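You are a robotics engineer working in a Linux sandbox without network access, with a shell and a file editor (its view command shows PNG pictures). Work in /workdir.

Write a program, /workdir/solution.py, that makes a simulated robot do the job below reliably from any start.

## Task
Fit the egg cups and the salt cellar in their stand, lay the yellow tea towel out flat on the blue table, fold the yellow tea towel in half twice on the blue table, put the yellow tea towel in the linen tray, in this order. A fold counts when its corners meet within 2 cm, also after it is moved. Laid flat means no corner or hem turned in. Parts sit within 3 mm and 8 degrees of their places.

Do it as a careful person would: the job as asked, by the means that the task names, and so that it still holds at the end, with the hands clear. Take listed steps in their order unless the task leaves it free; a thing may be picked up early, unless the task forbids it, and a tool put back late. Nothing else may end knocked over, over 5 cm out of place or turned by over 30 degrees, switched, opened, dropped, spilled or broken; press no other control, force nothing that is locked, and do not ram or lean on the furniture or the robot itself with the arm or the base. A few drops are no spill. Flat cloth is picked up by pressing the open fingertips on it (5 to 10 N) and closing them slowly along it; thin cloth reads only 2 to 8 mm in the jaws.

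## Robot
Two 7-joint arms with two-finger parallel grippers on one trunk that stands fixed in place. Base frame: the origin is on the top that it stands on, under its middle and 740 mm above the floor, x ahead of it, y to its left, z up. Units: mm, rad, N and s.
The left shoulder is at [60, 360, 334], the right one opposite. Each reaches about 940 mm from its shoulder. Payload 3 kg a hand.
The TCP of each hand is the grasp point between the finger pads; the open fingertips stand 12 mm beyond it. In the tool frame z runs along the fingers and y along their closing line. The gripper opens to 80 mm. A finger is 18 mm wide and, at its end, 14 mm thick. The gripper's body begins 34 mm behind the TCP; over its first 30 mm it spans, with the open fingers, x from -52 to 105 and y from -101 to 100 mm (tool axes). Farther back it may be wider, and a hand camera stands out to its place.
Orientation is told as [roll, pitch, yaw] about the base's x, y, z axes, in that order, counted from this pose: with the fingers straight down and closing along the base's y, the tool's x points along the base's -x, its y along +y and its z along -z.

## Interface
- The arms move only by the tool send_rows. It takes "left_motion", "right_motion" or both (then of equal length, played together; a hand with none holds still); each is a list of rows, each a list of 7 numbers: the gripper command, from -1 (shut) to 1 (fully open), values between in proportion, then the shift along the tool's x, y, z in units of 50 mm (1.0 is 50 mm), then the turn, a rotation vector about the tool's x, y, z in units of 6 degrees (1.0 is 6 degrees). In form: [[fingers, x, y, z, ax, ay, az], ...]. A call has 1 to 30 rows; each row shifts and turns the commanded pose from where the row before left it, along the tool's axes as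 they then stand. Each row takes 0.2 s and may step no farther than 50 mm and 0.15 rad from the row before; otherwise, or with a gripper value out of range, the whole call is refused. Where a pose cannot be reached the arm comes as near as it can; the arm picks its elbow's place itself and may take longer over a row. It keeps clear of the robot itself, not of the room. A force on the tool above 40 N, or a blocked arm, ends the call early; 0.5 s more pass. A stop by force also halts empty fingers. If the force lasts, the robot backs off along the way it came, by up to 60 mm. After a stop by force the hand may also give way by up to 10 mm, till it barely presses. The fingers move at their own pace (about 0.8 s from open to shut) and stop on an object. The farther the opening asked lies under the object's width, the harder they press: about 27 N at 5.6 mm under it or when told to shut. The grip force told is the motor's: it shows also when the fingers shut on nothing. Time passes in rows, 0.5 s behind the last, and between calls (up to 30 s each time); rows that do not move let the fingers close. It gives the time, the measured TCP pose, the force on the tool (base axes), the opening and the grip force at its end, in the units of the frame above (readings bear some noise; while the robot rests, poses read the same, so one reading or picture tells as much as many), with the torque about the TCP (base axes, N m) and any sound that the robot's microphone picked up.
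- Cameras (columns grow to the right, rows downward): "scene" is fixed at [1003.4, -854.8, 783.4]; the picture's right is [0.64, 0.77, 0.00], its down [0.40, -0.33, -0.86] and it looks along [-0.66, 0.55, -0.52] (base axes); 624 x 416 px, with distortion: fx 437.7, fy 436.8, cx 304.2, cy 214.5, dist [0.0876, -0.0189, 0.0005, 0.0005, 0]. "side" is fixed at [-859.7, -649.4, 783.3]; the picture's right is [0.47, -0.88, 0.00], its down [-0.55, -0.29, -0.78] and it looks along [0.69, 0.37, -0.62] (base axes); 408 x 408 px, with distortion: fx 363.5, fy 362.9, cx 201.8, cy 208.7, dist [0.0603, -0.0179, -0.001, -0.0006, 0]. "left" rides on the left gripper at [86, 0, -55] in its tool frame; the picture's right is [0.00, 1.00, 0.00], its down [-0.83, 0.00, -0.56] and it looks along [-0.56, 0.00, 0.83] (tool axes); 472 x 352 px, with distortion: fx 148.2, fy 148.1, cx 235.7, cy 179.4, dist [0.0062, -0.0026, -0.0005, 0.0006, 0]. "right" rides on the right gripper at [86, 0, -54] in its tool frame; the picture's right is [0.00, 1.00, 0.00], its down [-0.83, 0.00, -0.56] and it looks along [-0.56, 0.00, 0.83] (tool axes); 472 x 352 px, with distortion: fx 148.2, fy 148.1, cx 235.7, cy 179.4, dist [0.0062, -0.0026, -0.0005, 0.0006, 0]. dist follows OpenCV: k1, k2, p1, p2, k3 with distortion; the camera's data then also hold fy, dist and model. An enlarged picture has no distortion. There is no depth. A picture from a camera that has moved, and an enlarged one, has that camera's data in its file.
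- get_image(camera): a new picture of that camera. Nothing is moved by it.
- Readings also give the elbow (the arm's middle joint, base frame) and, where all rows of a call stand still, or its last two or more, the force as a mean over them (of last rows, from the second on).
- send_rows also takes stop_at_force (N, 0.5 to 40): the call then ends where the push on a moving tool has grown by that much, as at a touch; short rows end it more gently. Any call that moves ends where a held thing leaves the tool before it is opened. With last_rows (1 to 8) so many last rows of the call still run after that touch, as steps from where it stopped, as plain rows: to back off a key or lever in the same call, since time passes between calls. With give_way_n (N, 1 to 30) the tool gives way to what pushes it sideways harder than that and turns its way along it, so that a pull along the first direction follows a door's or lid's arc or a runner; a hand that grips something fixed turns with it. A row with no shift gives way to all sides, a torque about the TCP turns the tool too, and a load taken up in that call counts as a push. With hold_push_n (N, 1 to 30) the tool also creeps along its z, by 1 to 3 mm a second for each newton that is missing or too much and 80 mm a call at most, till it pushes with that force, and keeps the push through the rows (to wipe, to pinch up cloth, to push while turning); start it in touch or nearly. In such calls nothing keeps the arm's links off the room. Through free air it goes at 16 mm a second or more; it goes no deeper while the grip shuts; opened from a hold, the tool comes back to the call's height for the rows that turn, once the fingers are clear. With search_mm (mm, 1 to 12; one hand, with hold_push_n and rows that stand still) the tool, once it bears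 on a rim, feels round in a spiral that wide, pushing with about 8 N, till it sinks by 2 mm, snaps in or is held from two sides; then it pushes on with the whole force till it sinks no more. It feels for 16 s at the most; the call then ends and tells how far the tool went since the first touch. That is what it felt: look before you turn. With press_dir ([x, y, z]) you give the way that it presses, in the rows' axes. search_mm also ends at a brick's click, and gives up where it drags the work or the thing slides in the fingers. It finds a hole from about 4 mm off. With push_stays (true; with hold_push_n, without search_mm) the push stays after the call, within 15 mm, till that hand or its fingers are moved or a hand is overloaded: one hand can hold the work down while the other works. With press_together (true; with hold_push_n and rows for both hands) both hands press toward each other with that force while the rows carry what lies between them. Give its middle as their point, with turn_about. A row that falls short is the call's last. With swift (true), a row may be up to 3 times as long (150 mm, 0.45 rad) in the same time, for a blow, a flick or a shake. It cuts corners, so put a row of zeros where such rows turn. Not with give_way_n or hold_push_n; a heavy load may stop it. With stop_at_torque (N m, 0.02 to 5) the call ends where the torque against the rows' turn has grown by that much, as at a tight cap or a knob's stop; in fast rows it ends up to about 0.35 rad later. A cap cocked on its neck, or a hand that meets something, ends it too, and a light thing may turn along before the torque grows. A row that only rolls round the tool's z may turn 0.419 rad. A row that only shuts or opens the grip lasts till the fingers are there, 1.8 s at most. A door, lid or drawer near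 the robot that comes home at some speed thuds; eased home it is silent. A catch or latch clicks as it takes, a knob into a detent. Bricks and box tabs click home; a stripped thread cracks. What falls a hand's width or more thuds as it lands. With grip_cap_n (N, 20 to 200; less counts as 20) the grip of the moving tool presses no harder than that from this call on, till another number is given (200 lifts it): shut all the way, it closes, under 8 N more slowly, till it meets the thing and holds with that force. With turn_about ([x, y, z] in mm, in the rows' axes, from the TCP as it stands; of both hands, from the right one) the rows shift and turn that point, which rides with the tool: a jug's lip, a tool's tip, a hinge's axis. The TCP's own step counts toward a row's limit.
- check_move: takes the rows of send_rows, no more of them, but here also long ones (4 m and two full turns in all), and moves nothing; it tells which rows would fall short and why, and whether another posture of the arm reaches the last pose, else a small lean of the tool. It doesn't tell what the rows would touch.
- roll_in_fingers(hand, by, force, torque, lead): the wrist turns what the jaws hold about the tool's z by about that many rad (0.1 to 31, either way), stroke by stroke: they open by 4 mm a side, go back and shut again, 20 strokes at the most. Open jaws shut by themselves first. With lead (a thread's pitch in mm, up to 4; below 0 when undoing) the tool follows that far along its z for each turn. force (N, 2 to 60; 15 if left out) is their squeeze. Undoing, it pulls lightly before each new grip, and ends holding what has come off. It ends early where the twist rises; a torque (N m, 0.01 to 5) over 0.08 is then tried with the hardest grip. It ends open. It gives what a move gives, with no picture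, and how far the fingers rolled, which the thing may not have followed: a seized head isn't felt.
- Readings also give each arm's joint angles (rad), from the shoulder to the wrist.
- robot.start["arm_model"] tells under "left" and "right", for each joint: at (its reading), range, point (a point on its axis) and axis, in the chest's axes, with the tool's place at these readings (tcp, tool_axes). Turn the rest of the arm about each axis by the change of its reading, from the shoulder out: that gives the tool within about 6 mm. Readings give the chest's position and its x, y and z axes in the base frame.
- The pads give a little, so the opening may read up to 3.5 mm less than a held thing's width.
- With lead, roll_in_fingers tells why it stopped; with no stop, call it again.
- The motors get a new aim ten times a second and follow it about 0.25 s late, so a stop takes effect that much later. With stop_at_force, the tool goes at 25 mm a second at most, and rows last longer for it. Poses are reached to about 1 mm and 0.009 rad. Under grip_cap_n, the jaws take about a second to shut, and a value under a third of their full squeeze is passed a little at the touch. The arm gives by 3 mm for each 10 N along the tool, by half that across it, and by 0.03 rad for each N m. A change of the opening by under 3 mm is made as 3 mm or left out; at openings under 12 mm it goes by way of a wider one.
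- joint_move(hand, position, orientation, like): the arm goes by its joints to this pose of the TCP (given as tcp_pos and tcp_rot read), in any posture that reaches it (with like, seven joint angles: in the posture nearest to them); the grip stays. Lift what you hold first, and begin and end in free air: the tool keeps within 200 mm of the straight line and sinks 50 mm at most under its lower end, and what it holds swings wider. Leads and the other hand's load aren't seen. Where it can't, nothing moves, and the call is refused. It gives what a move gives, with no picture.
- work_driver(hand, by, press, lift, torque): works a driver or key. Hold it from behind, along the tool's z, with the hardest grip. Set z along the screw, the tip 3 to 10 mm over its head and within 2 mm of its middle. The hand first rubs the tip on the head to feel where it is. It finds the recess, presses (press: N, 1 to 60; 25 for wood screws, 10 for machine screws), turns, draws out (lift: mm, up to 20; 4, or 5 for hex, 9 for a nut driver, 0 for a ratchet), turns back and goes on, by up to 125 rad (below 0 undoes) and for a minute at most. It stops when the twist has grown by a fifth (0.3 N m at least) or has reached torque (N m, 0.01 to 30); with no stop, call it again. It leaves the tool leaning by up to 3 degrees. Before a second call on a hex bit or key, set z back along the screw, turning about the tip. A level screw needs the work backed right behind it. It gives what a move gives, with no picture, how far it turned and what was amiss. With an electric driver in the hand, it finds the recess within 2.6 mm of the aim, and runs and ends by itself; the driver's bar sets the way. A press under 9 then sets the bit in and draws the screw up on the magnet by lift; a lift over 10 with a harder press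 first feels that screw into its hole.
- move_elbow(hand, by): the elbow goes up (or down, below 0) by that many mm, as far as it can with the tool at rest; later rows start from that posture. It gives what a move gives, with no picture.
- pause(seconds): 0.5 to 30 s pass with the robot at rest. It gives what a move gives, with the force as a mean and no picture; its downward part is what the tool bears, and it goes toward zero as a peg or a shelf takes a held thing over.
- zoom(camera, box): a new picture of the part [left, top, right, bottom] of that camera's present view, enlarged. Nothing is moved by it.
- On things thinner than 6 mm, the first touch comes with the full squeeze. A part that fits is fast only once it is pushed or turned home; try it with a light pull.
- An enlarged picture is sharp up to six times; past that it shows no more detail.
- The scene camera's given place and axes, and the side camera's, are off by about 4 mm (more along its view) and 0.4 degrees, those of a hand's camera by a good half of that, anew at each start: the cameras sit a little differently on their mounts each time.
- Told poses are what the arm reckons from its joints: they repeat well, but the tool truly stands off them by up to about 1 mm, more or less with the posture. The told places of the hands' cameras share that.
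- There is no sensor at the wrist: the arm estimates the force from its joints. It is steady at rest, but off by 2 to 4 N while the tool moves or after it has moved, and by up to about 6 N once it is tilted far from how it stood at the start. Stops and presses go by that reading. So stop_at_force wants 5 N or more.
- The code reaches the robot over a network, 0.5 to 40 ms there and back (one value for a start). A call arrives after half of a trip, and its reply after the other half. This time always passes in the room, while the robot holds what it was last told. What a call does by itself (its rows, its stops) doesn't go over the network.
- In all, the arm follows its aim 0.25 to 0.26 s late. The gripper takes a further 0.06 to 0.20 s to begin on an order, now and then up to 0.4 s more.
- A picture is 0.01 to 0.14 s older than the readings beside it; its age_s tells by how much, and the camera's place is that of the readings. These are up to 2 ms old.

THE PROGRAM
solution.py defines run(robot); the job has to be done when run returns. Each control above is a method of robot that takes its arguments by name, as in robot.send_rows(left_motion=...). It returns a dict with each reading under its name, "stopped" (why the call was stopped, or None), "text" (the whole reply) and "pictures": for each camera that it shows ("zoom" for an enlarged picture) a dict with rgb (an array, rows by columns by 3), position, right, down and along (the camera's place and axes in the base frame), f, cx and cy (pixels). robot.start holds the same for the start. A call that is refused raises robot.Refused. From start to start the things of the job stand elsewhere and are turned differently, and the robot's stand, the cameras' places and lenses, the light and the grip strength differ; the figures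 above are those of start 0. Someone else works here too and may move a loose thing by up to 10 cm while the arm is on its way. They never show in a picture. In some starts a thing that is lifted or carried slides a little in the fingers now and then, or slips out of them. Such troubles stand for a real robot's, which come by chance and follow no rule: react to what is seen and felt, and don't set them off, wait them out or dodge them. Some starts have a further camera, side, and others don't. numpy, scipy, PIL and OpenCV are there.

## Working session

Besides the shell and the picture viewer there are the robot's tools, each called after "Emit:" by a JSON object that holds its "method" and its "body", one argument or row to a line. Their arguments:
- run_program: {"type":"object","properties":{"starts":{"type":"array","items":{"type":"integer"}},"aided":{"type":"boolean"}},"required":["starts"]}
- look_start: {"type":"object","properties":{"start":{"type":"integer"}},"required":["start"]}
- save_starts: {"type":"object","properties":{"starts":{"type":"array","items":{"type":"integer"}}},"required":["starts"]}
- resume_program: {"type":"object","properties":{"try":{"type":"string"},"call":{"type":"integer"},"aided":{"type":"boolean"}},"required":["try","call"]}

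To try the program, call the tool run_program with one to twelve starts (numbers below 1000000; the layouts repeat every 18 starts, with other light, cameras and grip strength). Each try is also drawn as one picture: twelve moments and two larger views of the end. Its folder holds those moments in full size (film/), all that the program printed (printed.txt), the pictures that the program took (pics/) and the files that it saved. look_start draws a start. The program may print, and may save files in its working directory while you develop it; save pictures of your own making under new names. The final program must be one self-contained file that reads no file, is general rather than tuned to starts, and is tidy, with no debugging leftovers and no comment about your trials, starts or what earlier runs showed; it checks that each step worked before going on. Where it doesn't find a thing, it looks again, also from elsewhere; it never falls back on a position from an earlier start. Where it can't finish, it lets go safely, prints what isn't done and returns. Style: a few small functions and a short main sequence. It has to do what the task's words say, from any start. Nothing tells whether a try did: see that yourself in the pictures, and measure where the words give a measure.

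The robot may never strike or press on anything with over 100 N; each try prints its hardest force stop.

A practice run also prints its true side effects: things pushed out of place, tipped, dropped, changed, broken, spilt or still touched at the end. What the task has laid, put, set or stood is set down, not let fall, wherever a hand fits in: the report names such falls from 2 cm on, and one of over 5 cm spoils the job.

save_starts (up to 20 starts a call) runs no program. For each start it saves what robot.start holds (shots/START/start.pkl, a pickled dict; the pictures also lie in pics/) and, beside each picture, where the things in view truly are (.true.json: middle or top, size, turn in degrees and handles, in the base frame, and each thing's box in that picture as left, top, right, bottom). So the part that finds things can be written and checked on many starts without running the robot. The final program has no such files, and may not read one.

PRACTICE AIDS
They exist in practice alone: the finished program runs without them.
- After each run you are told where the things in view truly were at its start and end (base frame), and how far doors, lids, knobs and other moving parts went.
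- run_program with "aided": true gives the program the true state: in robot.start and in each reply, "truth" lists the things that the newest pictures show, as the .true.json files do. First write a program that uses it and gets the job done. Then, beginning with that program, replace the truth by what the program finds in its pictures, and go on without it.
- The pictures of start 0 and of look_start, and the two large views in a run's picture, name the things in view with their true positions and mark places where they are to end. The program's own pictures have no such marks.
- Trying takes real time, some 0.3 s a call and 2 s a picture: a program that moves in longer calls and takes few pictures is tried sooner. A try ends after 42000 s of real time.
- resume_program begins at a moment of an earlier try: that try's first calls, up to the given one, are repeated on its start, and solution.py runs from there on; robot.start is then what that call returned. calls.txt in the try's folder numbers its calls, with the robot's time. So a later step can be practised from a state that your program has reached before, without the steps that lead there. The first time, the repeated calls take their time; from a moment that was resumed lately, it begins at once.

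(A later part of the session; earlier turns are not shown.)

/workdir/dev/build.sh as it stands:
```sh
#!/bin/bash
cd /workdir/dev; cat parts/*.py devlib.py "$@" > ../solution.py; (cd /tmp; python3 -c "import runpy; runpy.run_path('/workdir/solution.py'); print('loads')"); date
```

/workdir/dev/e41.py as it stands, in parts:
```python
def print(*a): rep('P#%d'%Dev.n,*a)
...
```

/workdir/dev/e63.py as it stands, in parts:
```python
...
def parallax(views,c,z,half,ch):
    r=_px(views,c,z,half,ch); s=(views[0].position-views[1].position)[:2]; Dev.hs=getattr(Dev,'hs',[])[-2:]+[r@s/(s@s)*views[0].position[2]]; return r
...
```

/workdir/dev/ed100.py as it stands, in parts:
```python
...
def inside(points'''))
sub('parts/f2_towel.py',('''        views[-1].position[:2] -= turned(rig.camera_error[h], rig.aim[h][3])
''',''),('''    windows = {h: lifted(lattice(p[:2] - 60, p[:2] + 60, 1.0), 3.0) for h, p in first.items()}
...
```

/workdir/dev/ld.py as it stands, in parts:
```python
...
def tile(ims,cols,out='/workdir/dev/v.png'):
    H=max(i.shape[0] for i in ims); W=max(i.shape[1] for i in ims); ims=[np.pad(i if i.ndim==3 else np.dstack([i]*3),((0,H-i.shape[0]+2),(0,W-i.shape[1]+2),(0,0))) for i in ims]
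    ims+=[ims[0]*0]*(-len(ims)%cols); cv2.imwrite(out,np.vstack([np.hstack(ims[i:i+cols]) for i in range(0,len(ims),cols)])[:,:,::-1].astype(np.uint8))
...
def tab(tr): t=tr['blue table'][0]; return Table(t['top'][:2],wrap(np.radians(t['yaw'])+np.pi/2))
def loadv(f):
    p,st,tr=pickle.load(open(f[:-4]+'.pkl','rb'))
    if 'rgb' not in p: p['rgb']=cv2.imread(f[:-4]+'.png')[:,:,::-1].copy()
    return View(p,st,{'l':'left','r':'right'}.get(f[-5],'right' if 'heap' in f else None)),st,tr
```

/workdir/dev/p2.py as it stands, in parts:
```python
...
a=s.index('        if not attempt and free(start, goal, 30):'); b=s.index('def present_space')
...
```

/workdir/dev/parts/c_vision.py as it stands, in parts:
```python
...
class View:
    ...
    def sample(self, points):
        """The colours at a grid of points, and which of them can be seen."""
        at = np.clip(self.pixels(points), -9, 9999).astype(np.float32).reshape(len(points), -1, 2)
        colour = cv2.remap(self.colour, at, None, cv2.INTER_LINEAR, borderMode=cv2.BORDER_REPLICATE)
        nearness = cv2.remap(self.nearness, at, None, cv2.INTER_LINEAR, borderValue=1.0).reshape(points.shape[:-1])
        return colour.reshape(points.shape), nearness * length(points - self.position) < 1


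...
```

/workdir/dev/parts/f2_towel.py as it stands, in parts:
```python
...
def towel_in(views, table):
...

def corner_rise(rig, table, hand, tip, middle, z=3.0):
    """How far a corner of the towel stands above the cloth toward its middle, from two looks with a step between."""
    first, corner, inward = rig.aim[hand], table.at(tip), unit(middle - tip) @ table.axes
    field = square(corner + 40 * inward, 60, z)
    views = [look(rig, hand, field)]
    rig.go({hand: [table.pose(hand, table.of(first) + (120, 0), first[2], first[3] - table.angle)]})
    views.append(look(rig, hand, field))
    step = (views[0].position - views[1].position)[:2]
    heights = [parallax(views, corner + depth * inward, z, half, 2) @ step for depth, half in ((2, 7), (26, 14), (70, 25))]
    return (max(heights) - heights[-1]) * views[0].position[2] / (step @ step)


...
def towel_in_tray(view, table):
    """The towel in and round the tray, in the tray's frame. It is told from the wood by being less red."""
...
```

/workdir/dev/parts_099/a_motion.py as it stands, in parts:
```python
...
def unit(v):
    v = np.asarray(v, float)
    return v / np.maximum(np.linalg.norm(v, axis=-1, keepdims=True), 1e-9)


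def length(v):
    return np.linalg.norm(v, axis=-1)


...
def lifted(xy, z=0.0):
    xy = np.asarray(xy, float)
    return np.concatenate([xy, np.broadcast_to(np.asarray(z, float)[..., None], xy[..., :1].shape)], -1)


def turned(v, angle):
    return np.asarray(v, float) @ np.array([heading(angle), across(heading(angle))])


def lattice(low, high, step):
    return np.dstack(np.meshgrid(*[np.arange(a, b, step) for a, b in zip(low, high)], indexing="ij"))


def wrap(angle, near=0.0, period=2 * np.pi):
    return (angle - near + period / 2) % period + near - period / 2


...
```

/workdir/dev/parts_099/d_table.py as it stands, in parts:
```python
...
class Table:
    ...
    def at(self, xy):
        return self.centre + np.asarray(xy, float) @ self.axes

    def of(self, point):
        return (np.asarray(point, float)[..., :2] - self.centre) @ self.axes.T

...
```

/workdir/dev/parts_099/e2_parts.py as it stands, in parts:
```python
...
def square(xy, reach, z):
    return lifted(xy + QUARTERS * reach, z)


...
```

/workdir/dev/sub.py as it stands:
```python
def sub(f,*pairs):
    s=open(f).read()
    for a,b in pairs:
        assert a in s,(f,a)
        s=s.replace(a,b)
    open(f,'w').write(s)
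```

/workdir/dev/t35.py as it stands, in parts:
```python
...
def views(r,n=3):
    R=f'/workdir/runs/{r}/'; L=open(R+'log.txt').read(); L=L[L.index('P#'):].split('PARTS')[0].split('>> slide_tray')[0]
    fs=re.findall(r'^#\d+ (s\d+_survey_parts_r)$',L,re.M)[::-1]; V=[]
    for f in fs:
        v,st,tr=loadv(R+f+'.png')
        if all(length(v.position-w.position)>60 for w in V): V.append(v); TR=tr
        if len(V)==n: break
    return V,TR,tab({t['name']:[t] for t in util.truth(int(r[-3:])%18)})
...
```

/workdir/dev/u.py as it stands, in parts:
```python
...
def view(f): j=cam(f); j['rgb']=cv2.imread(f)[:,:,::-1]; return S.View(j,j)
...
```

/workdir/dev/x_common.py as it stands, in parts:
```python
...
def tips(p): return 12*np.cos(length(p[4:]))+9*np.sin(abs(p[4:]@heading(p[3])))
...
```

View /workdir/dev/v.png

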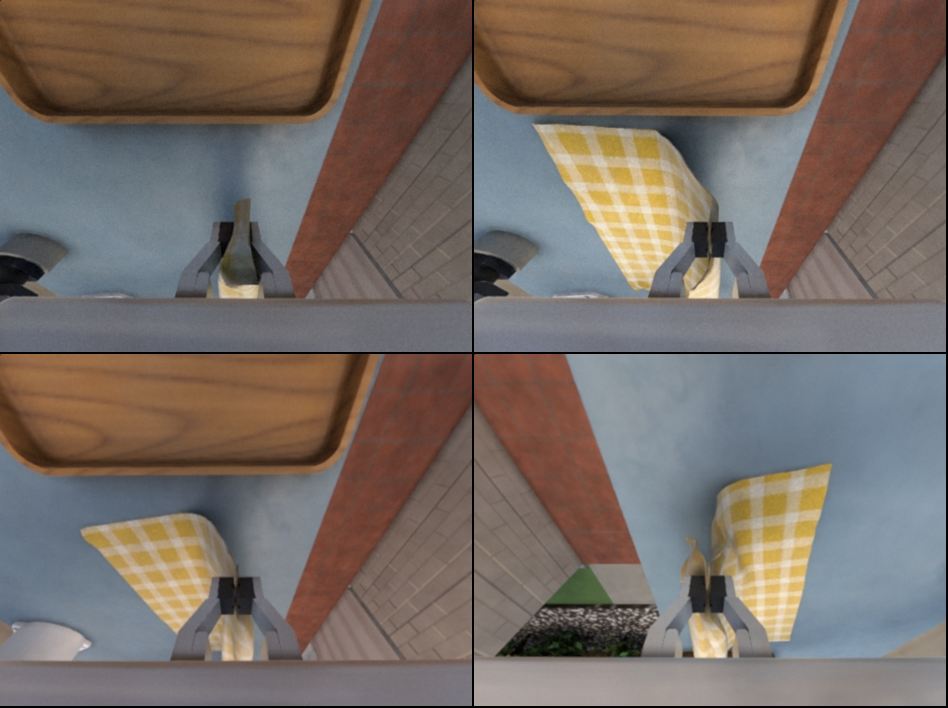

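```bash
cd /workdir/dev; python3 - <<'EOF'
from ld import *
R=[]
for f in glob.glob('../runs/100_start*/s*_trails_*.png')+glob.glob('../runs/099_start*/s*_trails_*.png'):
    v,st,tr=loadv(f); T=tab(tr); T.tray=(np.array([180.,508]),0.); T.stand=(np.array(tr['egg cup stand'][0]['centre'][:2]),0.); h={'l':'left','r':'right'}[f[-5]]
    try:
        p=towel_in([v],T); b=T.of(st[h+'_tcp_pos'])[0]-p.points[:,0]; c=np.array(tr['yellow tea towel'][0]['own_corners']); R.append((int(np.percentile(b,99)),int(p.area*(b>85).mean()),f[8:],np.c_[T.of(c),c[:,2]].round().astype(int).tolist()))
    except Trouble: R.append((0,0,f[8:]))
for r in sorted(R)[:10]: print(*r)
print(len(R),[r[0] for r in sorted(R)][10::4])
EOF
sed -n '/^tray/,/twisted/p' ../runs/100_start298/rep.txt | head -14 | tr '\n' ';'; cat parts/b_arm.py parts/e1_reach.py
```

```text
0 0 099_start293/s40_trails_l.png
0 0 100_start286/s43_trails_l.png
172 12748 100_start298/s41_trails_r.png [[106, -190, 1], [274, -144, 88], [247, 363, 128], [8, 308, 3]]
204 19144 100_start287/s51_trails_r.png [[40, -169, 3], [261, -136, 119], [246, 338, 140], [31, 343, 1]]
205 15128 099_start205/s40_trails_l.png [[-14, -132, 5], [246, -148, 130], [245, 356, 133], [85, 365, 1]]
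205 22700 099_start284/s44_trails_r.png [[73, -189, 14], [249, -117, 128], [245, 332, 129], [28, 315, 9]]
212 21736 100_start291/s108_trails_l.png [[30, 374, 1], [243, 344, 146], [245, -148, 128], [30, -135, 18]]
213 15300 099_start284/s43_trails_l.png [[78, -188, 15], [249, -117, 128], [246, 332, 129], [28, 315, 9]]
214 17512 100_start287/s50_trails_l.png [[40, -169, 3], [261, -136, 120], [246, 338, 140], [31, 343, 1]]
224 18632 100_start291/s109_trails_r.png [[30, 374, 1], [243, 344, 146], [245, -148, 128], [30, -135, 18]]
72 [225, 231, 238, 243, 247, 250, 252, 254, 256, 257, 258, 259, 261, 264, 271, 273]
tray #143 [184,512,1];pfet r3.0/19;sv#184 A0.18;e35 a109;ptip l1.9/16;e47 a89;ptip r3.0/18;span 580;e2 a98;ptip l2.7/16;span 496;no trail;P#248 Beginning again with the towel, because the towel hangs twisted;tray #261 [184,512,1];

# ---------------------------------------------------------------- the arms' postures

JOINT_LOW = np.array([-2.862, -1.728, -2.862, 0.105, -2.862, -0.576, -3.648])
JOINT_HIGH = np.array([2.862, 1.728, 2.862, 3.037, 2.862, 3.124, 2.077])
UPPER_ARM, FOREARM, KINK, WRIST, HAND = 316.0, 384.0, 82.5, 88.0, 207.0

# Balls that cover the gripper's body, its cameras and its open fingers: tool x, y, z and radius.
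HAND_BALLS = np.array([(0, y, -62, 33) for y in (-70, -35, 0, 35, 70)]
                      + [(-34, 0, -52, 24), (88, 0, -56, 26), (50, 0, -80, 20), (0, 0, -115, 46)]
                      + [(0, y, -120, 28) for y in (-62, 62)]
                      + [(0, y, z, 12) for y in (-38, 38) for z in (-22, 0)], float)
# Balls that cover the mast, its bracket and the arms' feet: base x, y, z and radius.
MAST_BALLS = np.array([(10 - 0.21 * z, 0, z, 24) for z in range(130, 1100, 40)]
                      + [(x, 0, 92, 35) for x in (-88, -45, 0, 42)] + [(0, 0, 22, 48)], float)
FOOT_BALLS = np.array([(0, 0, z, 62) for z in (90, 140, 190, 240)]
                      + [(0, 0, 25, 74), (-60, 0, 70, 72), (-90, 50, 0, 55), (-90, -50, 0, 55)], float)


def dot(a, b):
    return (a * b).sum(-1, keepdims=True)


def postures(hand, poses, last_joint):
    """The joint angles that reach the poses with those angles of the last joint: four ways each, NaN for none."""
    mirror = np.array([1.0, -SIDE[hand], 1.0])
    axes = axes_of(poses)
    q7 = np.asarray(last_joint, float)[:, None, None, None]
    along = (axes[..., 2] * mirror)[..., None, None, None, :]
    out = (-axes[..., 0] * mirror)[..., None, None, None, :] * np.cos(q7) \
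        - SIDE[hand] * (axes[..., 1] * mirror)[..., None, None, None, :] * np.sin(q7)
    span = ((poses[..., :3] - SHOULDER[hand]) * mirror)[..., None, None, None, :] - HAND * along - WRIST * out
    upper, lower = np.hypot(UPPER_ARM, KINK), np.hypot(FOREARM, KINK)
    with np.errstate(invalid="ignore"):
        q4 = np.arctan(KINK / UPPER_ARM) + np.arctan(KINK / FOREARM) \
            + np.arccos((dot(span, span) - upper ** 2 - lower ** 2) / (2 * upper * lower))
        ahead = FOREARM + UPPER_ARM * np.cos(q4) + KINK * np.sin(q4)
        q6 = np.arctan2(dot(span, out), dot(span, along)) + np.array([1.0, -1.0])[:, None, None] \
            * np.arccos(ahead / np.hypot(dot(span, out), dot(span, along)))
    fore = along * np.cos(q6) + out * np.sin(q6)
    under = (span - ahead * fore) / (KINK * np.cos(q4) - KINK - UPPER_ARM * np.sin(q4))
    arm = fore * np.cos(q4) - under * np.sin(q4)
    hinge = np.cross(fore, under)
    knuckle = np.cross(out, along)
    q5 = np.arctan2(dot(np.cross(hinge, knuckle), fore), dot(hinge, knuckle))
    flip = np.array([1.0, -1.0])[:, None]
    q2 = flip * np.arccos(np.clip(arm[..., 2:], -1, 1))
    q1 = np.arctan2(flip * arm[..., 1:2], flip * arm[..., :1])
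    pivot = np.concatenate([-np.sin(q1), np.cos(q1), 0 * q1], -1)
    q3 = np.arctan2(dot(np.cross(pivot, hinge), arm), dot(pivot, hinge))
    joints = np.concatenate(np.broadcast_arrays(q1, q2, q3, q4, q5, wrap(q6, 1.3), q7), -1)
    return joints.reshape(*np.shape(poses)[:-1], -1, 7)


def links(hand, joints):
    """An arm in its postures: the TCP, the tool's axes, and balls that cover it from the shoulder to the wrist."""
    q = np.moveaxis(np.asarray(joints, float), -1, 0)[..., None]
    c, s, mirror = np.cos(q), np.sin(q), np.array([1.0, -SIDE[hand], 1.0])
    radial = np.concatenate([c[0], s[0], 0 * c[0]], -1)
    pivot = np.cross(UP, radial)
    arm = UP * c[1] + radial * s[1]
    hinge = pivot * c[2] + np.cross(arm, pivot) * s[2]
    front = np.cross(hinge, arm)
    fore, under = arm * c[3] + front * s[3], front * c[3] - arm * s[3]
    knuckle = hinge * c[4] + np.cross(fore, hinge) * s[4]
    below = np.cross(knuckle, fore)
    along, out = fore * c[5] + below * s[5], fore * s[5] - below * c[5]
    axes = np.stack([knuckle * s[6] - out * c[6], -SIDE[hand] * (knuckle * c[6] + out * s[6]), along], -1)
    elbow = UPPER_ARM * arm + KINK * front
    wrist = elbow - KINK * under + FOREARM * fore
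    flange = wrist + WRIST * out
    centres, radii = zip(
        (70 * pivot, 60), (-70 * pivot, 60), (90 * arm, 58), (160 * arm, 58), (235 * arm + 15 * front, 60),
        (elbow + 52 * hinge, 58), (elbow - 52 * hinge, 58), (wrist - 300 * fore + 15 * under, 60),
        (wrist - 230 * fore, 56), (wrist - 160 * fore + 60 * knuckle, 40), (wrist - 95 * fore + 85 * knuckle, 36),
        (wrist + 75 * knuckle, 54), (wrist, 52), (flange - 35 * along, 48), (flange + 30 * along, 48))
    return ((flange + HAND * along) * mirror + SHOULDER[hand], axes * mirror[:, None],
            lifted(np.stack(centres, -2) * mirror + SHOULDER[hand], radii))


def hand_balls(tcp, axes):
    return lifted(tcp[..., None, :] + HAND_BALLS[:, :3] @ np.swapaxes(axes, -1, -2), HAND_BALLS[:, 3])


def arm_balls(hand, joints):
    tcp, axes, balls = links(hand, joints)
    return np.concatenate([balls, hand_balls(tcp, axes)], -2)


def gap(balls, others):
    """The least distance between two sets of balls."""
    a, b = balls[..., :3], others[..., :3]
    squared = dot(a, a) + np.swapaxes(dot(b, b), -1, -2) - 2 * a @ np.swapaxes(b, -1, -2)
    return (np.sqrt(np.maximum(squared, 0)) - balls[..., 3:] - np.swapaxes(others[..., 3:], -1, -2)).min((-1, -2))


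def foot_balls(hand):
    return FOOT_BALLS + [*SHOULDER[hand][:2], 0.0, 0.0]


# ---------------------------------------------------------------- finding ways for an arm

YAWS = np.radians(np.arange(0, 360, 15.0))
RESTS = {"left": ((130.0, 380.0), 400.0, -np.pi / 2), "right": ((-30.0, -850.0), 460.0, -2.0)}


def joints_of(rig, hand):
    return np.array(rig.state[hand + "_joint angles"])


def awkwardness(joints):
    """A cost for postures that are twisted or near the ends of the joints' ranges."""
    room = np.minimum(joints - JOINT_LOW, JOINT_HIGH - joints)
    return 4 * abs(joints[..., 2]) + 2 * abs(joints[..., 4]) + 300 * (np.maximum(0, 0.3 - room) ** 2).sum(-1)


class Space:
    """The room that one arm has, with the other one in a given posture and with things on the table."""

    def __init__(self, table, hand, other_joints, things=()):
        self.table, self.hand = table, hand
        self.feet = np.vstack([foot_balls(h) for h in HANDS] + [(*SHOULDER[h][:2], 60.0, 98.0) for h in HANDS])
        other = arm_balls(OTHER[hand], other_joints) + [0, 0, 0, 26]
        self.fixed = np.vstack([table.obstacles, other, *things])

    def clearance(self, joints, floor=0.0):
        """How near the arm comes, in these postures, to anything; the walls behind the table included."""
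        balls = arm_balls(self.hand, joints)
        walls = ((TABLE_HALF + [80, 35] - self.table.of(balls) * [-1, 1]).min(-1) - balls[..., 3])[..., 2:].min(-1)
        top = (balls[..., :-4, 2] - balls[..., :-4, 3]).min(-1) - floor
        return np.min([gap(balls[..., 2:, :], self.fixed), gap(balls[..., 9:, :], self.feet), walls, top,
                       gap(balls[..., 11:, :], balls[..., :4, :])], axis=0)

    def best_postures(self, ways, margin=24.0):
        """For each list of poses: the best posture for the first, from which the others can follow, and its cost."""
        last_joint = np.linspace(JOINT_LOW[6] + 0.1, JOINT_HIGH[6] - 0.1, max(56, 1500 // len(ways)))
        joints = postures(self.hand, ways, last_joint).swapaxes(1, 2)
        able = ((joints > JOINT_LOW + 0.05) & (joints < JOINT_HIGH - 0.05)).all((2, 3)) & (abs(joints[..., 2]) < 1.2).all(2)
        costs = np.full(able.shape, np.inf)
        crowding = 58 * np.maximum(0, 1 - self.clearance(joints[able]) / margin) ** 2
        failures = np.exp(-3 * length(joints[able][:, :1] - np.reshape(self.table.shunned[self.hand], (-1, 7))) ** 2).sum(-1)
        costs[able] = (awkwardness(joints[able]) + crowding).max(-1) + 60 * failures
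        return joints[np.arange(len(ways)), costs.argmin(-1), 0], costs.min(-1)

    def over(self, xy, z, yaw):
        """A posture with the hand pointing down over a point of the table's frame, and its cost."""
        joints, costs = self.best_postures(np.array([[pose(self.table.at(xy), z, y)] for y in YAWS]))
        best = np.argmin(costs + 8 * abs(wrap(YAWS - yaw - self.table.angle)))
        return joints[best], costs[best]

    def way(self, start, goal, attempt=0):
        """Postures that lead from one to another with the hand high, pointing down and clear of everything; or None."""
        ends = np.array([start, goal])
        (places, tools, _), rooms = links(self.hand, ends), self.clearance(ends, 45.0)
        tilt = max(-0.5, tools[:, 2, 2].max() + 0.06)

        def free(first, second, count=14):
            joints = np.linspace(first, second, count)
            tcp, axes, _ = links(self.hand, joints)
            wanted = np.minimum(22, (rooms - 4 + length(tcp[..., None, :] - places) / 8).min(-1))
            high = tcp[..., 2] > np.minimum(155, (places[:, 2] - 6 + length(tcp[..., None, :] - places) / 12).min(-1))
            return ((self.clearance(joints, 45.0) > wanted) & (axes[..., 2, 2] < tilt) & high).all(0)

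        if not attempt and free(start, goal, 30):
            return [goal]
        way = grow_way(start, goal, free)
        return way and shortened(way, free)


def grow_way(start, goal, free):
    """A list of postures from one to another, by legs that are free: two trees of them grow till they meet."""
    trees = [[start]], [[goal]]
    for spread in np.linspace(0.4, 2.0, 14):
        for tree in trees:
            aims = start + (goal - start) * RANDOM.uniform(-0.1, 1.1, (240, 1))
            aims += RANDOM.normal(size=aims.shape) * [1, 1, 0.6, 1, 0.6, 1, 1] * RANDOM.uniform(0.2, spread, (240, 1))
            tips = np.array([way[-1] for way in tree])
            roots = length(aims[:, None] - tips).argmin(1)
            steps = unit(aims - tips[roots]) * RANDOM.uniform(0.2, 1.0, (240, 1))
            vias = np.clip(tips[roots] + steps, JOINT_LOW + 0.1, JOINT_HIGH - 0.1)
            tree += [tree[k] + [via] for k, via, able in zip(roots, vias, free(tips[roots], vias, 8)) if able]
        first, second = [np.array([way[-1] for way in tree]) for tree in trees]
        mates = length(first[:, None] - second).argmin(1)
        close = np.argsort(length(first - second[mates]))[:120]
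        ways = [trees[0][k] + trees[1][mates[k]][::-1] for k in close[free(first[close], second[mates[close]], 20)]]
        if ways:
            return min(ways, key=lambda way: length(np.diff(way, axis=0)).sum())
    return None


def shortened(way, free):
    """A way without its start, and without the postures that can be left out; one between its ends stays."""
    way, kept = np.array(way), [0]
    while kept[-1] < len(way) - 1:
        later = np.arange(kept[-1] + 1, len(way) - (kept == [0] and len(way) > 2))
        kept.append(later[free(way[kept[-1]], way[later], 30)].max(initial=later[0]))
    return list(way[kept[1:]])


def present_space(rig, table, hand):
    return Space(table, hand, joints_of(rig, OTHER[hand]))


def step_to(rig, hand, joints, splits=2):
    """Takes an arm to a posture by its joints, in several legs if need be. Tells whether it got there."""
    tcp, axes, _ = links(hand, joints)
    angles = Rotation.from_matrix(axes @ DOWN).as_euler("xyz")
    try:
        reply = rig.call("joint_move", hand=hand, position=tcp.tolist(), orientation=angles.tolist(), like=joints.tolist())
    except Trouble:
        halfway = (joints_of(rig, hand) + joints) / 2
        return splits > 0 and step_to(rig, hand, halfway, splits - 1) and step_to(rig, hand, joints, splits - 1)
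    rig.aim[hand], rig.last_posture[hand] = rig.measured(hand, bearing(hand, tcp) - 0.785 * SIDE[hand]), joints
    return length(rig.aim[hand][:3] - tcp) < 10


def withdraw(rig, hand, poses):
    """Takes a hand back up through poses or, if its arm is blocked, by the joints to the posture that it came from."""
    try:
        rig.go({hand: poses}, step=24.0)
    except Trouble:
        if not step_to(rig, hand, rig.last_posture[hand]):
            raise


def travel(rig, table, hand, goal):
    """Takes an arm to a posture. Tells whether there was a way."""
    for attempt in range(3):
        way = present_space(rig, table, hand).way(joints_of(rig, hand), goal, attempt)
        if way and all(step_to(rig, hand, joints) for joints in way):
            return True
    return False


def hover(rig, table, hand, xy, z, yaw):
    """Takes a hand, pointing down, over a point of the table's frame. Tells whether there was room for it."""
    joints, cost = present_space(rig, table, hand).over(xy, z, yaw)
    return cost < 20 and travel(rig, table, hand, joints)


def straighten(rig, table, hands=HANDS):
    """Brings arms whose elbows have wandered back into their best postures."""
    rig.raise_elbows(hands)
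    for h in hands:
        if abs(joints_of(rig, h)[2]) > 0.3:
            joints, costs = present_space(rig, table, h).best_postures(rig.aim[h][None, None])
            if costs[0] < 60 and (not rig.holds(h) or length(joints[0] - joints_of(rig, h)) < 1.6):
                travel(rig, table, h, joints[0])


def rest_posture(table, hand):
    return Space(table, hand, np.zeros(7)).over(*RESTS[hand])[0]


def rest(rig, table, hand):
    """Takes an arm out of the other's way."""
    goal = rest_posture(table, hand)
    if rig.aim[hand][2] < 90:
        rig.move({hand: [shifted(rig.aim[hand], dz=110 - rig.aim[hand][2])]}, step=24.0)
    for _ in range(3):
        if length(joints_of(rig, hand) - goal) < 0.2 or travel(rig, table, hand, goal):
            return
        rig.move({hand: [shifted(rig.aim[hand], *(-40 * axes_of(rig.aim[hand])[:, 2]))]})
    raise Trouble(f"the {hand} arm finds no way to its rest")


def pitched(xy, z, yaw, pitch):
    return pose(xy, z, yaw, pitch * heading(yaw))
```

```bash
cd /workdir/dev; cat > t136.py <<'EOF'
from ld import *
import re
ims=[]
for d in sorted(glob.glob('../runs/100_start*')):
    fs=sorted(glob.glob(d+'/s*_corner_rise_l.png'),key=lambda f:int(f.split('/s')[-1].split('_')[0]))
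    for f,g in zip(fs[::2],fs[1::2]):
        (a,st,tr),(b,_,_)=loadv(f),loadv(g); T=tab(tr); tw=tr['yellow tea towel'][0]; c=np.array(tw['own_corners']); m=np.array(tw['centre'][:2]); z=3. if T.of(m)[0]>150 else 9.
        inward=unit(m-c[:,:2].mean(0)); grid=lattice(c[:,:2].mean(0)-22,c[:,:2].mean(0)+22,1.); y=a.sample(lifted(grid,z))[0][...,2]
        pts=grid[y>.55*y.max()+.45*np.percentile(y,40)]; tip=pts[np.argmin(pts@inward)]; step=(a.position-b.position)[:2]
        H=np.array([parallax([a,b],tip+dp*inward,z,h,2)@step for dp,h in((2,7),(14,8),(14,10),(18,10),(26,14),(70,25),(85,20))])*a.position[2]/(step@step)
        print(d[-3:],z,np.sort(c[:,2]),(H-H[-2]).round(1))
        if d[-3:] in('284','261','295') and z==3: ims+=[cv2.imread(x)[:,:,::-1] for x in(f,g)]
tile(ims,2)
EOF
python3 t136.py; cat parts/e2_parts.py
```

```text
261 3.0 [ 1.  2.  6. 11.] [-3.8  0.2  0.4  2.1  2.4  0.  -0.5]
261 9.0 [ 6.  7.  9. 17.] [ 8.3  7.1  8.4  7.5  4.5  0.  -0.5]
282 3.0 [2. 2. 4. 6.] [-2.4 -0.3  0.3  2.3  1.7  0.  -0.6]
282 9.0 [ 9. 10. 10. 12.] [-0.3  2.5  2.3  2.3  1.4  0.  -1.4]
284 3.0 [ 1.  3. 15. 20.] [13.6 11.6 11.7 10.3  6.5  0.   0.2]
284 9.0 [ 6.  8.  9. 10.] [-0.7 12.5  0.9 -0.2  1.   0.  -0.9]
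286 3.0 [4. 4. 7. 9.] [ 0.4  3.1  3.3  2.2  1.1  0.  -0.3]
287 3.0 [1. 3. 4. 7.] [2.  1.9 2.  1.9 2.  0.  0.1]
287 9.0 [ 6.  7.  9. 11.] [ 0.7  1.9  1.3  1.9  2.   0.  -0.7]
289 3.0 [ 8.  9. 12. 16.] [8.2 5.7 6.4 4.7 2.8 0.  0.3]
289 9.0 [ 8. 14. 16. 17.] [ 8.4 11.3 11.7  8.4  7.1  0.  -0. ]
291 3.0 [1. 2. 3. 4.] [ 1.3  1.7  1.3  1.9  3.1  0.  -0.4]
295 3.0 [ 1.  1.  3. 12.] [5.1 2.  2.5 1.6 1.3 0.  0.2]
295 9.0 [ 6.  7. 10. 16.] [ 5.1  4.4  3.3  2.7  1.7  0.  -0.4]
298 3.0 [1. 3. 4. 6.] [-2.4 -0.1 -0.6  1.4  0.8  0.  -0.4]
298 9.0 [ 6.  8.  9. 11.] [-0.3 -0.1 -0.2  0.   1.4  0.  -1.7]
300 3.0 [1. 2. 5. 9.] [ 4.3  3.8  4.2  3.6  2.9  0.  -0.4]
300 9.0 [ 6.  7. 11. 15.] [ 3.3  4.2  4.1  4.3  2.3  0.  -2.3]


# ---------------------------------------------------------------- seeing the cups and the salt cellar

def probe(view, grid, floor, offsets):
    """The colours at points set off from a grid: away from the camera, to its left and up. Also, where all are seen."""
    away = unit(grid - view.position[:2])[..., None, :]
    offsets = np.asarray(offsets, float)
    points = grid[..., None, :] + away * offsets[:, :1] + across(away) * offsets[:, 1:2]
    colour, seen = view.sample(lifted(points, floor + offsets[:, 2]))
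    return colour, seen.all(-1)


def rings(radii, z, angles):
    return np.vstack([lifted(radius * heading(angles), z) for radius in radii])


def evenly(scores):
    """The mean of scores, less something for their being uneven."""
    return np.maximum(0, scores.mean(-1) - scores.std(-1) / 2)


def cup_score(view, grid, floor):
    """How much each point looks like the place of an egg cup: a white rim that is darker within."""
    colour, seen = probe(view, grid, floor, rings((17.5, 21.5, 26), 52, np.arange(12) * np.pi / 6))
    inner, rim, outer = np.split(colour, 3, axis=-2)
    paler = np.tanh(np.minimum(rim[..., 0] - inner[..., 0], length((rim - outer)[..., :2])) / 0.2)
    return np.where(seen, evenly(paler) * (abs(rim[..., 1:].mean(-2)).max(-1) < 0.4), np.nan)


def salt_score(view, grid, floor):
    """How much each point looks like the place of the salt cellar: a barrel, bluer than the table, under a metal cap."""
    barrel = [(-14, 0, 33), (-13, 0, 43), (-12, 0, 51), (-10, 7, 48), (-10, -7, 48), (-11, 8, 38), (-11, -8, 38)]
    beside = [(0, v, z) for v in (-19, 19) for z in (22, 32, 42)]
    foot_and_cap = [(-19, 0, 0), (-16, 9, 0), (-16, -9, 0), (-11, 0, 62), (-9, 6, 61), (-9, -6, 61)]
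    colour, seen = probe(view, grid, floor, barrel + beside + foot_and_cap)
    around = colour[..., 7:, 1].reshape(*seen.shape, 4, 3).mean(-1).min(-1, keepdims=True)
    around = np.minimum(around, np.percentile(view.colour[..., 1], 20) + 0.1 + 0.3 * (floor > 0))
    return np.where(seen, np.tanh((around - colour[..., :7, 1]).mean(-1) / 0.3), np.nan)


def flanks(outline, out):
    """Points that far outside a part's outline: along it from its foot, to the side, and toward the camera."""
    return np.array([(z, side * (radius + out), 0.0) for z, radius in outline for side in (-1, 1)])


def hoop(z, radius):
    """Such points round the side of a part that faces the camera."""
    return np.insert(radius * heading(np.pi / 2 + np.linspace(-0.9, 0.9, 5)), 0, z, axis=1)


def contrast(first, second, enough):
    return np.tanh(length((first - second)[..., :2] * [0.5, 1.0]) / enough)


def warmer(first, second):
    return np.tanh((first - second)[..., 1] / 0.35)


def lying_cup_score(colours):
    """How much the colours at such points look like an egg cup: a white bowl with a blue band under its rim, and a foot."""
    outline = ((3, 15.5), (25, 16), (31, 19), (37, 20.5))
    inner = colours(flanks(outline, -4))
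    edges = contrast(inner, colours(flanks(outline, 4)), 0.25) * (abs(inner[..., 1]) < 0.5)
    bowl, rim = [warmer(colours(hoop(z, radius)), colours(hoop(44.5, 22))).mean(-1) for z, radius in ((37, 20.5), (50, 22.3))]
    return evenly(edges) * np.maximum(0, bowl) * np.clip(0.65 + 1.5 * rim, 0, 1)


def lying_salt_score(colours):
    """How much the colours at such points look like the salt cellar: a blue barrel that ends in a grey dome."""
    outline = ((4, 12.5), (18, 14), (32, 14.5), (52, 11.5))
    inner = colours(flanks(outline, -3.5))
    barrel = evenly(warmer(colours(flanks(outline, 3.5)), inner)) * (inner[..., 1].mean(-1) < -0.35)
    foot = warmer(*[colours([(z, 0, -12), (z, 0, 12)]).max(-2) for z in (-3, 3)])
    neck = warmer(colours(hoop(61, 11)), colours(hoop(53, 11.5))).mean(-1)
    dome = contrast(*[colours(lifted(radius * heading(np.linspace(-1.2, 1.2, 7)) + [59, 0])) for radius in (8, 14)], 0.15)
    return barrel * 0.2 * (1 + foot + neck + 2 * evenly(dome))


def axis_of(lie):
    """The axis of a part that lies. A lie is its middle, the heading from its foot to its top, and the rise of that."""
    return lifted(heading(lie[..., 3]) * np.cos(lie[..., 4:]), np.sin(lie[..., 4]))


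@dataclasses.dataclass(eq=False)
class Kind:
    """A kind of part: how it is told and how surely, where it is gripped, its radii, and how it comes to lie."""
    name: str
    score: object
    lying_score: object
    doubt: float
    height: float
    grip: float
    opening: float
    radius: float
    foot: float
    hole: float
    lying_height: float
    lying_rise: float

    def find(self, views, grid, floor):
        """The points of a grid where such a part stands in all the views that show them; the plainest first."""
        maps = np.array([self.score(view, grid, floor) for view in views])
        found = []
        for view, scores in zip(views, np.nan_to_num(maps)):
            while scores.max() > 0.45:
                near = length(grid - grid.reshape(-1, 2)[scores.argmax()])
                weights = np.maximum(0, scores - 0.85 * scores.max()) * (near < 15)
                xy = (grid * weights[..., None]).sum((0, 1)) / weights.sum()
                support = np.nanmean([scores.max(), *maps[:, near < 12].max(-1)])
                if support > 0.45:
                    found.append((support - length(xy - view.position[:2]) / 3000, xy))
                scores[near < 46] = 0
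        return [xy for _, xy in sorted(found, key=lambda sighting: -sighting[0])]

    def rate(self, view, lies):
        """How much a view shows such a part in these lies; NaN where it cannot tell."""
        axis = axis_of(lies)
        side = unit(np.cross(axis, lies[..., :3] - view.position))
        frame = np.stack([axis, side, np.cross(axis, side)], -2)

        def colours(points):
            colour, seen = view.sample(lies[..., None, :3] + (np.array(points) - [self.height / 2, 0, 0]) @ frame)
            return np.where(seen[..., None], colour, np.nan)

        return self.lying_score(colours)

    def find_lying(self, views, grid, floor):
        """The lies in which such a part shows at points of a grid; the plainest first."""
        middles = lifted(grid, floor + self.lying_height)
        busy = ndimage.morphological_gradient(top_view(views, middles)[0][..., 1], 9) > 0.3
        lies = np.stack([lifted(lifted(middles, turn), self.lying_rise) for turn in YAWS], -2)
        maps = np.zeros((len(views), *lies.shape[:-1]))
        maps[:, busy] = [self.rate(view, lies[busy]) for view in views] if busy.any() else 0
        scores = ndimage.maximum_filter(np.nan_to_num(maps), (1, 3, 3, 1)).sum(0) / np.maximum(np.isfinite(maps).sum(0), 2)
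        found = []
        while scores.max() > (0.22 if self is CUP else 0.3):
            found.append(lies.reshape(-1, 5)[scores.argmax()])
            scores[length(grid - found[-1][:2]) < 36] = 0
        return found

    def fit_lying(self, views, guess):
        """The lie, near a guess or its reverse, that fits the views best, and how plainly it shows in them."""
        lies = guess + np.outer((0, np.pi), (0, 0, 0, 1, 0))
        for spread in (1.0, 0.6, 0.4, 0.25, 0.15, 0.08):
            lies = RANDOM.choice(lies, 8000) + RANDOM.normal(size=(8000, 5)) * spread * [10, 10, 6, 0.3, 0.3]
            scores = np.nan_to_num([self.rate(view, lies) for view in views]).mean(0)
            lies = lies[np.argsort(-scores)[:50]]
        return np.median(lies[np.cos(lies[:, 3] - lies[0, 3]) > 0], axis=0), scores.max()


CUP = Kind("an egg cup", cup_score, lying_cup_score, doubt=4.5, height=52.0, grip=45.0, opening=66.0,
           radius=24.0, foot=16.0, hole=17.5, lying_height=19.0, lying_rise=0.12)
SALT = Kind("the salt cellar", salt_score, lying_salt_score, doubt=7.0, height=70.0, grip=62.0, opening=52.0,
            radius=16.0, foot=12.5, hole=14.0, lying_height=14.0, lying_rise=-0.08)
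STAND_TOP, HOLE_FLOOR = 16.0, 8.0
OUTLOOKS = [("right", 0.0), ("right", -0.9), ("right", 1.2), ("left", 0.0), ("left", 0.5), ("right", 0.5), ("right", -0.45)]


def round_edge(view, guess, reach, z, radius, spread, weights=None):
    """The middle of a round edge, told from its side toward the camera: by any change, or by these weights of colour."""
    grid = lattice(guess - reach, guess + reach, reach / 24)
    colour, _ = probe(view, grid, z, rings((radius - 0.5, radius + 0.5), 0, np.pi + np.linspace(-spread, spread, 25)))
    change = np.subtract(*np.split(colour, 2, axis=-2))
    scores = np.tanh((length(change[..., :2]) if weights is None else change @ weights) / 0.15).mean(-1)
    return grid.reshape(-1, 2)[ndimage.gaussian_filter(scores, 1).argmax()]


def square(xy, reach, z):
    return lifted(xy + QUARTERS * reach, z)


def holes_of(stand, kind):
    centre, angle = stand
    return centre + turned(QUARTERS * 40 if kind is CUP else np.zeros((1, 2)), angle)


def nearest(points, xy):
    return points[np.argmin(length(points - xy))]


class Part:
    """A part that stands on a floor of some height or, with a lie, has fallen over."""

    def __init__(self, kind, xy, floor=0.0, lie=None):
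        self.kind, self.xy, self.floor, self.lie = kind, xy, floor, lie

    def along(self, z):
        """The point of its axis that far from its foot."""
        if self.lie is None:
            return lifted(self.xy, self.floor + z)
        return self.lie[:3] + (z - self.kind.height / 2) * axis_of(self.lie)

    def balls(self):
        radius = self.kind.radius
        return np.array([(*self.along(z), radius) for z in (radius, self.kind.height + 3 - radius)])


class Setting:
    """The stand and the parts that sit in it, stand elsewhere or have fallen over, as far as the views show them."""

    def __init__(self, table, views, salt_seated):
        def on_table(points):
            return (inside(table.of(points), 0, 0, TABLE_HALF) > 5) & (inside(table.of(points), *table.tray, TRAY_HALF) < -20)

        def add(candidates, count):
            for part in candidates:
                apart = all(length(part.xy - p.xy) > 35 + 8 * (part.lie is not None and part.kind is p.kind) for p in parts)
                if sum(p.kind is part.kind for p in parts) < count and (on_table(part.xy) or self.on_stand(part.xy)) and apart:
                    parts.append(part)

        *self.stand, plain = STAND.find(views, lambda points, _: on_table(points))
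        grid = table.at(lattice((-260, -625), (400, 200), 2.0))
        self.parts = parts = [Part(SALT, self.stand[0], HOLE_FLOOR)] if salt_seated and not self.lacks_salt(views) else []
        add(self.standing(CUP, views, grid), 4)
        if len(views) > 2:
            add(self.lying(CUP, views, grid[::2, ::2]), 4)
            add(self.lying(SALT, views, grid[::2, ::2]), 1)
        add(self.standing(SALT, views, grid), 1)
        self.whole = plain > 0.3 and len(parts) == 5

    @property
    def seated(self):
        return [p for p in self.parts if p.floor == HOLE_FLOOR]

    @property
    def fallen(self):
        return [p for p in self.parts if p.lie is not None]

    @property
    def loose(self):
        return [p for p in self.parts if p.floor != HOLE_FLOOR and p.lie is None]

    def lacks_salt(self, views):
        scores = np.array([salt_score(view, lattice(self.stand[0] - 8, self.stand[0] + 9, 1.0), HOLE_FLOOR) for view in views])
        return np.isfinite(scores).any() and np.nanmax(scores) < -0.42

    def on_stand(self, points):
        return inside(points, *self.stand, STAND.half) > 0

    def standing(self, kind, views, grid):
        for xy in kind.find(views, grid, HOLE_FLOOR * self.on_stand(grid)[..., None]):
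            in_hole = length(holes_of(self.stand, kind) - xy).min() < kind.doubt + 4
            yield Part(kind, xy, HOLE_FLOOR + 3 * (kind is SALT) if in_hole else STAND_TOP * self.on_stand(xy))

    def lying(self, kind, views, grid):
        return [Part(kind, lie[:2], lie=lie) for lie in kind.find_lying(views, grid, STAND_TOP * self.on_stand(grid))]

    def others(self, part=None):
        return [p for p in self.parts if p is not part]

    def things(self, but=None):
        return [p.balls() for p in self.others(but)]

    def hole_for(self, part):
        """The free hole that is nearest to a part on the stand, else to the right arm's foot; or None."""
        free = [hole for hole in holes_of(self.stand, part.kind) if all(length(hole - p.xy) > 38 for p in self.others(part))]
        return nearest(np.array(free), part.xy if part.floor else SHOULDER["right"][:2]) if free else None


def survey_parts(rig, table, attempt, salt_seated):
    """Looks at the parts from more and more sides, till all are found. Only a close look tells if the salt sits well."""
    field = [(x, y) for x in (-150 - 50 * bool(attempt), 380) for y in (-600, 150 * bool(attempt))]
    field, views = lifted(table.at(field)), []
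    for k in np.roll(range(len(OUTLOOKS)), attempt // 2):
        hand, turn = OUTLOOKS[k]
        foot = table.of(SHOULDER[hand])
        spot = foot + 310 * heading(angle_of(np.array([100.0, -200.0]) - foot) + turn)
        rest(rig, table, OTHER[hand])
        if hover(rig, table, hand, spot, 380, angle_of(table.of(SHOULDER["right"]) - spot)):
            views.append(look(rig, hand, field))
            setting = Setting(table, views, salt_seated)
            if setting.whole and (not attempt or not setting.loose or len(views) > 2):
                return setting
    return Setting(table, views + fixed_views(rig, field), salt_seated)
```

```bash
cd /workdir/dev; cat > ed101.py <<'EOF'
from sub import sub
sub('parts/f2_towel.py',('''    first, corner, inward = rig.aim[hand], table.at(tip), unit(middle - tip) @ table.axes
    field = square(corner + 40 * inward, 60, z)
''','''    first, inward = rig.aim[hand], unit(middle - tip) @ table.axes
    field = square(table.at(tip) + 35 * inward, 65, z)
'''),('''    step = (views[0].position - views[1].position)[:2]
''','''    corner, step = very_tip(views[0], table.at(tip), inward, z), (views[0].position - views[1].position)[:2]
'''),('''def corner_rise(''','''def very_tip(view, guess, inward, z):
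    """The outermost yellow point that a close view shows near a guess."""
    grid = lattice(guess - 24, guess + 24, 1.0)
    yellow = ndimage.gaussian_filter(view.sample(lifted(grid, z))[0][..., 2], 1)
    cloth = grid[yellow >= 0.55 * yellow.max() + 0.45 * np.percentile(yellow, 40)]
    return cloth[np.argmin(cloth @ inward)]


def corner_rise('''))
EOF
python3 ed101.py; cat > t137.py <<'EOF'
from ld import *
N=lambda f:int(f.split('/s')[-1].split('_')[0]); ims=[]
for d in sorted(glob.glob('../runs/100_start*')):
    A={N(f):f for f in glob.glob(d+'/s*.png')}; fs=sorted(glob.glob(d+'/s*_corner_rise_?.png'),key=N)
    for f,g in zip(fs[::2],fs[1::2]):
        (a,st,tr),(b,_,_)=loadv(f),loadv(g); T=tab(tr); tw=tr['yellow tea towel'][0]; c=np.array(tw['own_corners']); T.stand=(np.array(tr['egg cup stand'][0]['centre'][:2]),0.)
        t=tr['linen tray inside'][0]; T.tray=(T.of(t['top']),wrap(np.radians(t['yaw'])-T.angle+np.pi/2,.7,np.pi))
        if 'see_tray' in A[N(f)-2] and T.tray[1]>1: p=towel_in_tray(loadv(A[N(f)-2])[0],T); tip,mid,z=T.tray[0]+turned(p.tips[3],T.tray[1]),T.tray[0],9.
        else: p=towel_in([loadv(A[N(f)-k])[0] for k in(1,2)],T); k=2 if f[-5]=='r' else 1; tip,mid,z=p.tips[k],p.tips[k-2],3.
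        inward=unit(mid-tip)@T.axes; step=(a.position-b.position)[:2]; out=[]
        for q in(T.at(tip),very_tip(a,T.at(tip),inward,z)):
            H=np.array([parallax([a,b],q+dp*inward,z,h,2)@step for dp,h in((2,7),(26,14),(70,25))])*a.position[2]/(step@step); out.append((H-H[-1])[:2].round(1))
        print(d[-3:],f[-5],z,np.sort(c[length(c[:,:2]-q)<50,2]),*out,int(length(q-T.at(tip))))
EOF
python3 t137.py
```

```text
261 r 3.0 [11.] [7.8 1.3] [7.7 0.9] 2
261 r 3.0 [5.] [3.7 1.5] [3.7 1.5] 2
261 l 3.0 [ 1.  2.  6. 11.] [0.5 3.7] [1.6 3.9] 8
261 l 9.0 [ 6.  7.  9. 17.] [-4.5  7.6] [8.3 4.5] 12
282 r 3.0 [1.] [0.3 1.9] [0.4 2. ] 1
282 l 3.0 [2. 2. 4. 6.] [0. 2.] [-2.7  1.1] 13
282 l 9.0 [ 9. 10. 10. 12.] [0.9 0.8] [-0.   1.6] 3
284 r 3.0 [1.] [-2.2 -1.2] [-1.7 -1.2] 2
284 l 3.0 [ 1.  3. 15. 20.] [-4.5 -1.3] [13.4  5.1] 24
284 l 9.0 [ 6.  8.  9. 10.] [-0.8  0.5] [-0.6  1.1] 5
286 r 3.0 [12.] [10.5  1.1] [10.1  0.5] 2
286 r 3.0 [1.] [0.1 1.1] [0.2 1.2] 4
286 l 3.0 [4. 4. 7. 9.] [-0.2  1.8] [0.3 1.2] 8
287 r 3.0 [1.] [-0.3  0.9] [-0.2  1. ] 2
287 l 3.0 [1. 3. 4. 7.] [-1.1  1.2] [2.1 2. ] 12
287 l 9.0 [ 6.  7.  9. 11.] [0.7 2.3] [0.8 2.1] 5
289 r 3.0 [18.] [8.7 1.9] [8.3 2. ] 3
289 r 3.0 [13.] [8.  0.8] [7.7 0.8] 2
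289 r 3.0 [4.] [2.5 0.5] [2.5 0.5] 2
289 l 3.0 [ 8.  9. 12. 16.] [7. 2.] [8.3 2.3] 8
289 l 9.0 [ 8. 14. 16. 17.] [8.8 6.4] [8.5 6.6] 10
291 r 3.0 [1.] [-0.8  1.5] [-0.6  1.8] 2
291 l 3.0 [1. 2. 3. 4.] [0.  1.5] [0.1 3.1] 8
295 r 3.0 [1.] [-2.1 -1.6] [-1.6 -1.3] 3
295 l 3.0 [ 1.  1.  3. 12.] [6.4 1.7] [5.3 1.2] 7
295 l 9.0 [ 6.  7. 10. 16.] [4.9 1.3] [5.3 1.3] 10
298 r 3.0 [1.] [-1.   1.2] [-0.9  1.2] 2
298 l 3.0 [1. 3. 4. 6.] [-3.   1.3] [-2.5  0.6] 10
298 l 9.0 [ 6.  8.  9. 11.] [-5.8 -0.8] [-0.3  1.4] 10
300 r 3.0 [1.] [-0.1  2.4] [-0.2  2.4] 3
300 r 3.0 [2.] [-0.5  1.5] [-0.   2.1] 2
300 l 3.0 [1. 2. 5. 9.] [-1.9  2.5] [3.9 3. ] 12
300 l 9.0 [ 6.  7. 11. 15.] [0.8 0.6] [3.9 2.7] 8
```

```bash
cd /workdir/dev; ./build.sh cupdev.py clothdev.py m1.py; timeout 400 python3 mock.py 8 2 2>&1 | tail -4 | cut -c1-150; cat parts/*.py > ../solution.py; cp ../solution.py solution_101.py; cd /tmp; python3 - <<'EOF'
import ast,builtins,runpy,re
src=open('/workdir/solution.py').read(); G=runpy.run_path('/workdir/solution.py'); print('loads',len(src.split('\n')))
t=ast.parse(src); loads={n.id for n in ast.walk(t) if isinstance(n,ast.Name) and isinstance(n.ctx,ast.Load)}; attrs={n.attr for n in ast.walk(t) if isinstance(n,ast.Attribute)}
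stores={n.id for n in ast.walk(t) if isinstance(n,ast.Name) and not isinstance(n.ctx,ast.Load)}|{a.arg for a in ast.walk(t) if isinstance(a,ast.arg)}|{n.name for n in ast.walk(t) if isinstance(n,(ast.FunctionDef,ast.ClassDef,ast.ExceptHandler))}
print('undefined',loads-stores-set(G)-set(dir(builtins))); print('unused',{s for s in stores if s}-loads-attrs); print(re.findall(r'truth|open\(|pickle|imwrite|Dev\.',src), max(map(len,src.split('\n'))))
EOF
```

```text
loads
ptak l2.5/25
tray #221 [103,309,-8]
t 260.6
loads 2254
undefined set()
unused {'run', '__init__', '_'}
[] 141
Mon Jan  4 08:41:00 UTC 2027
```

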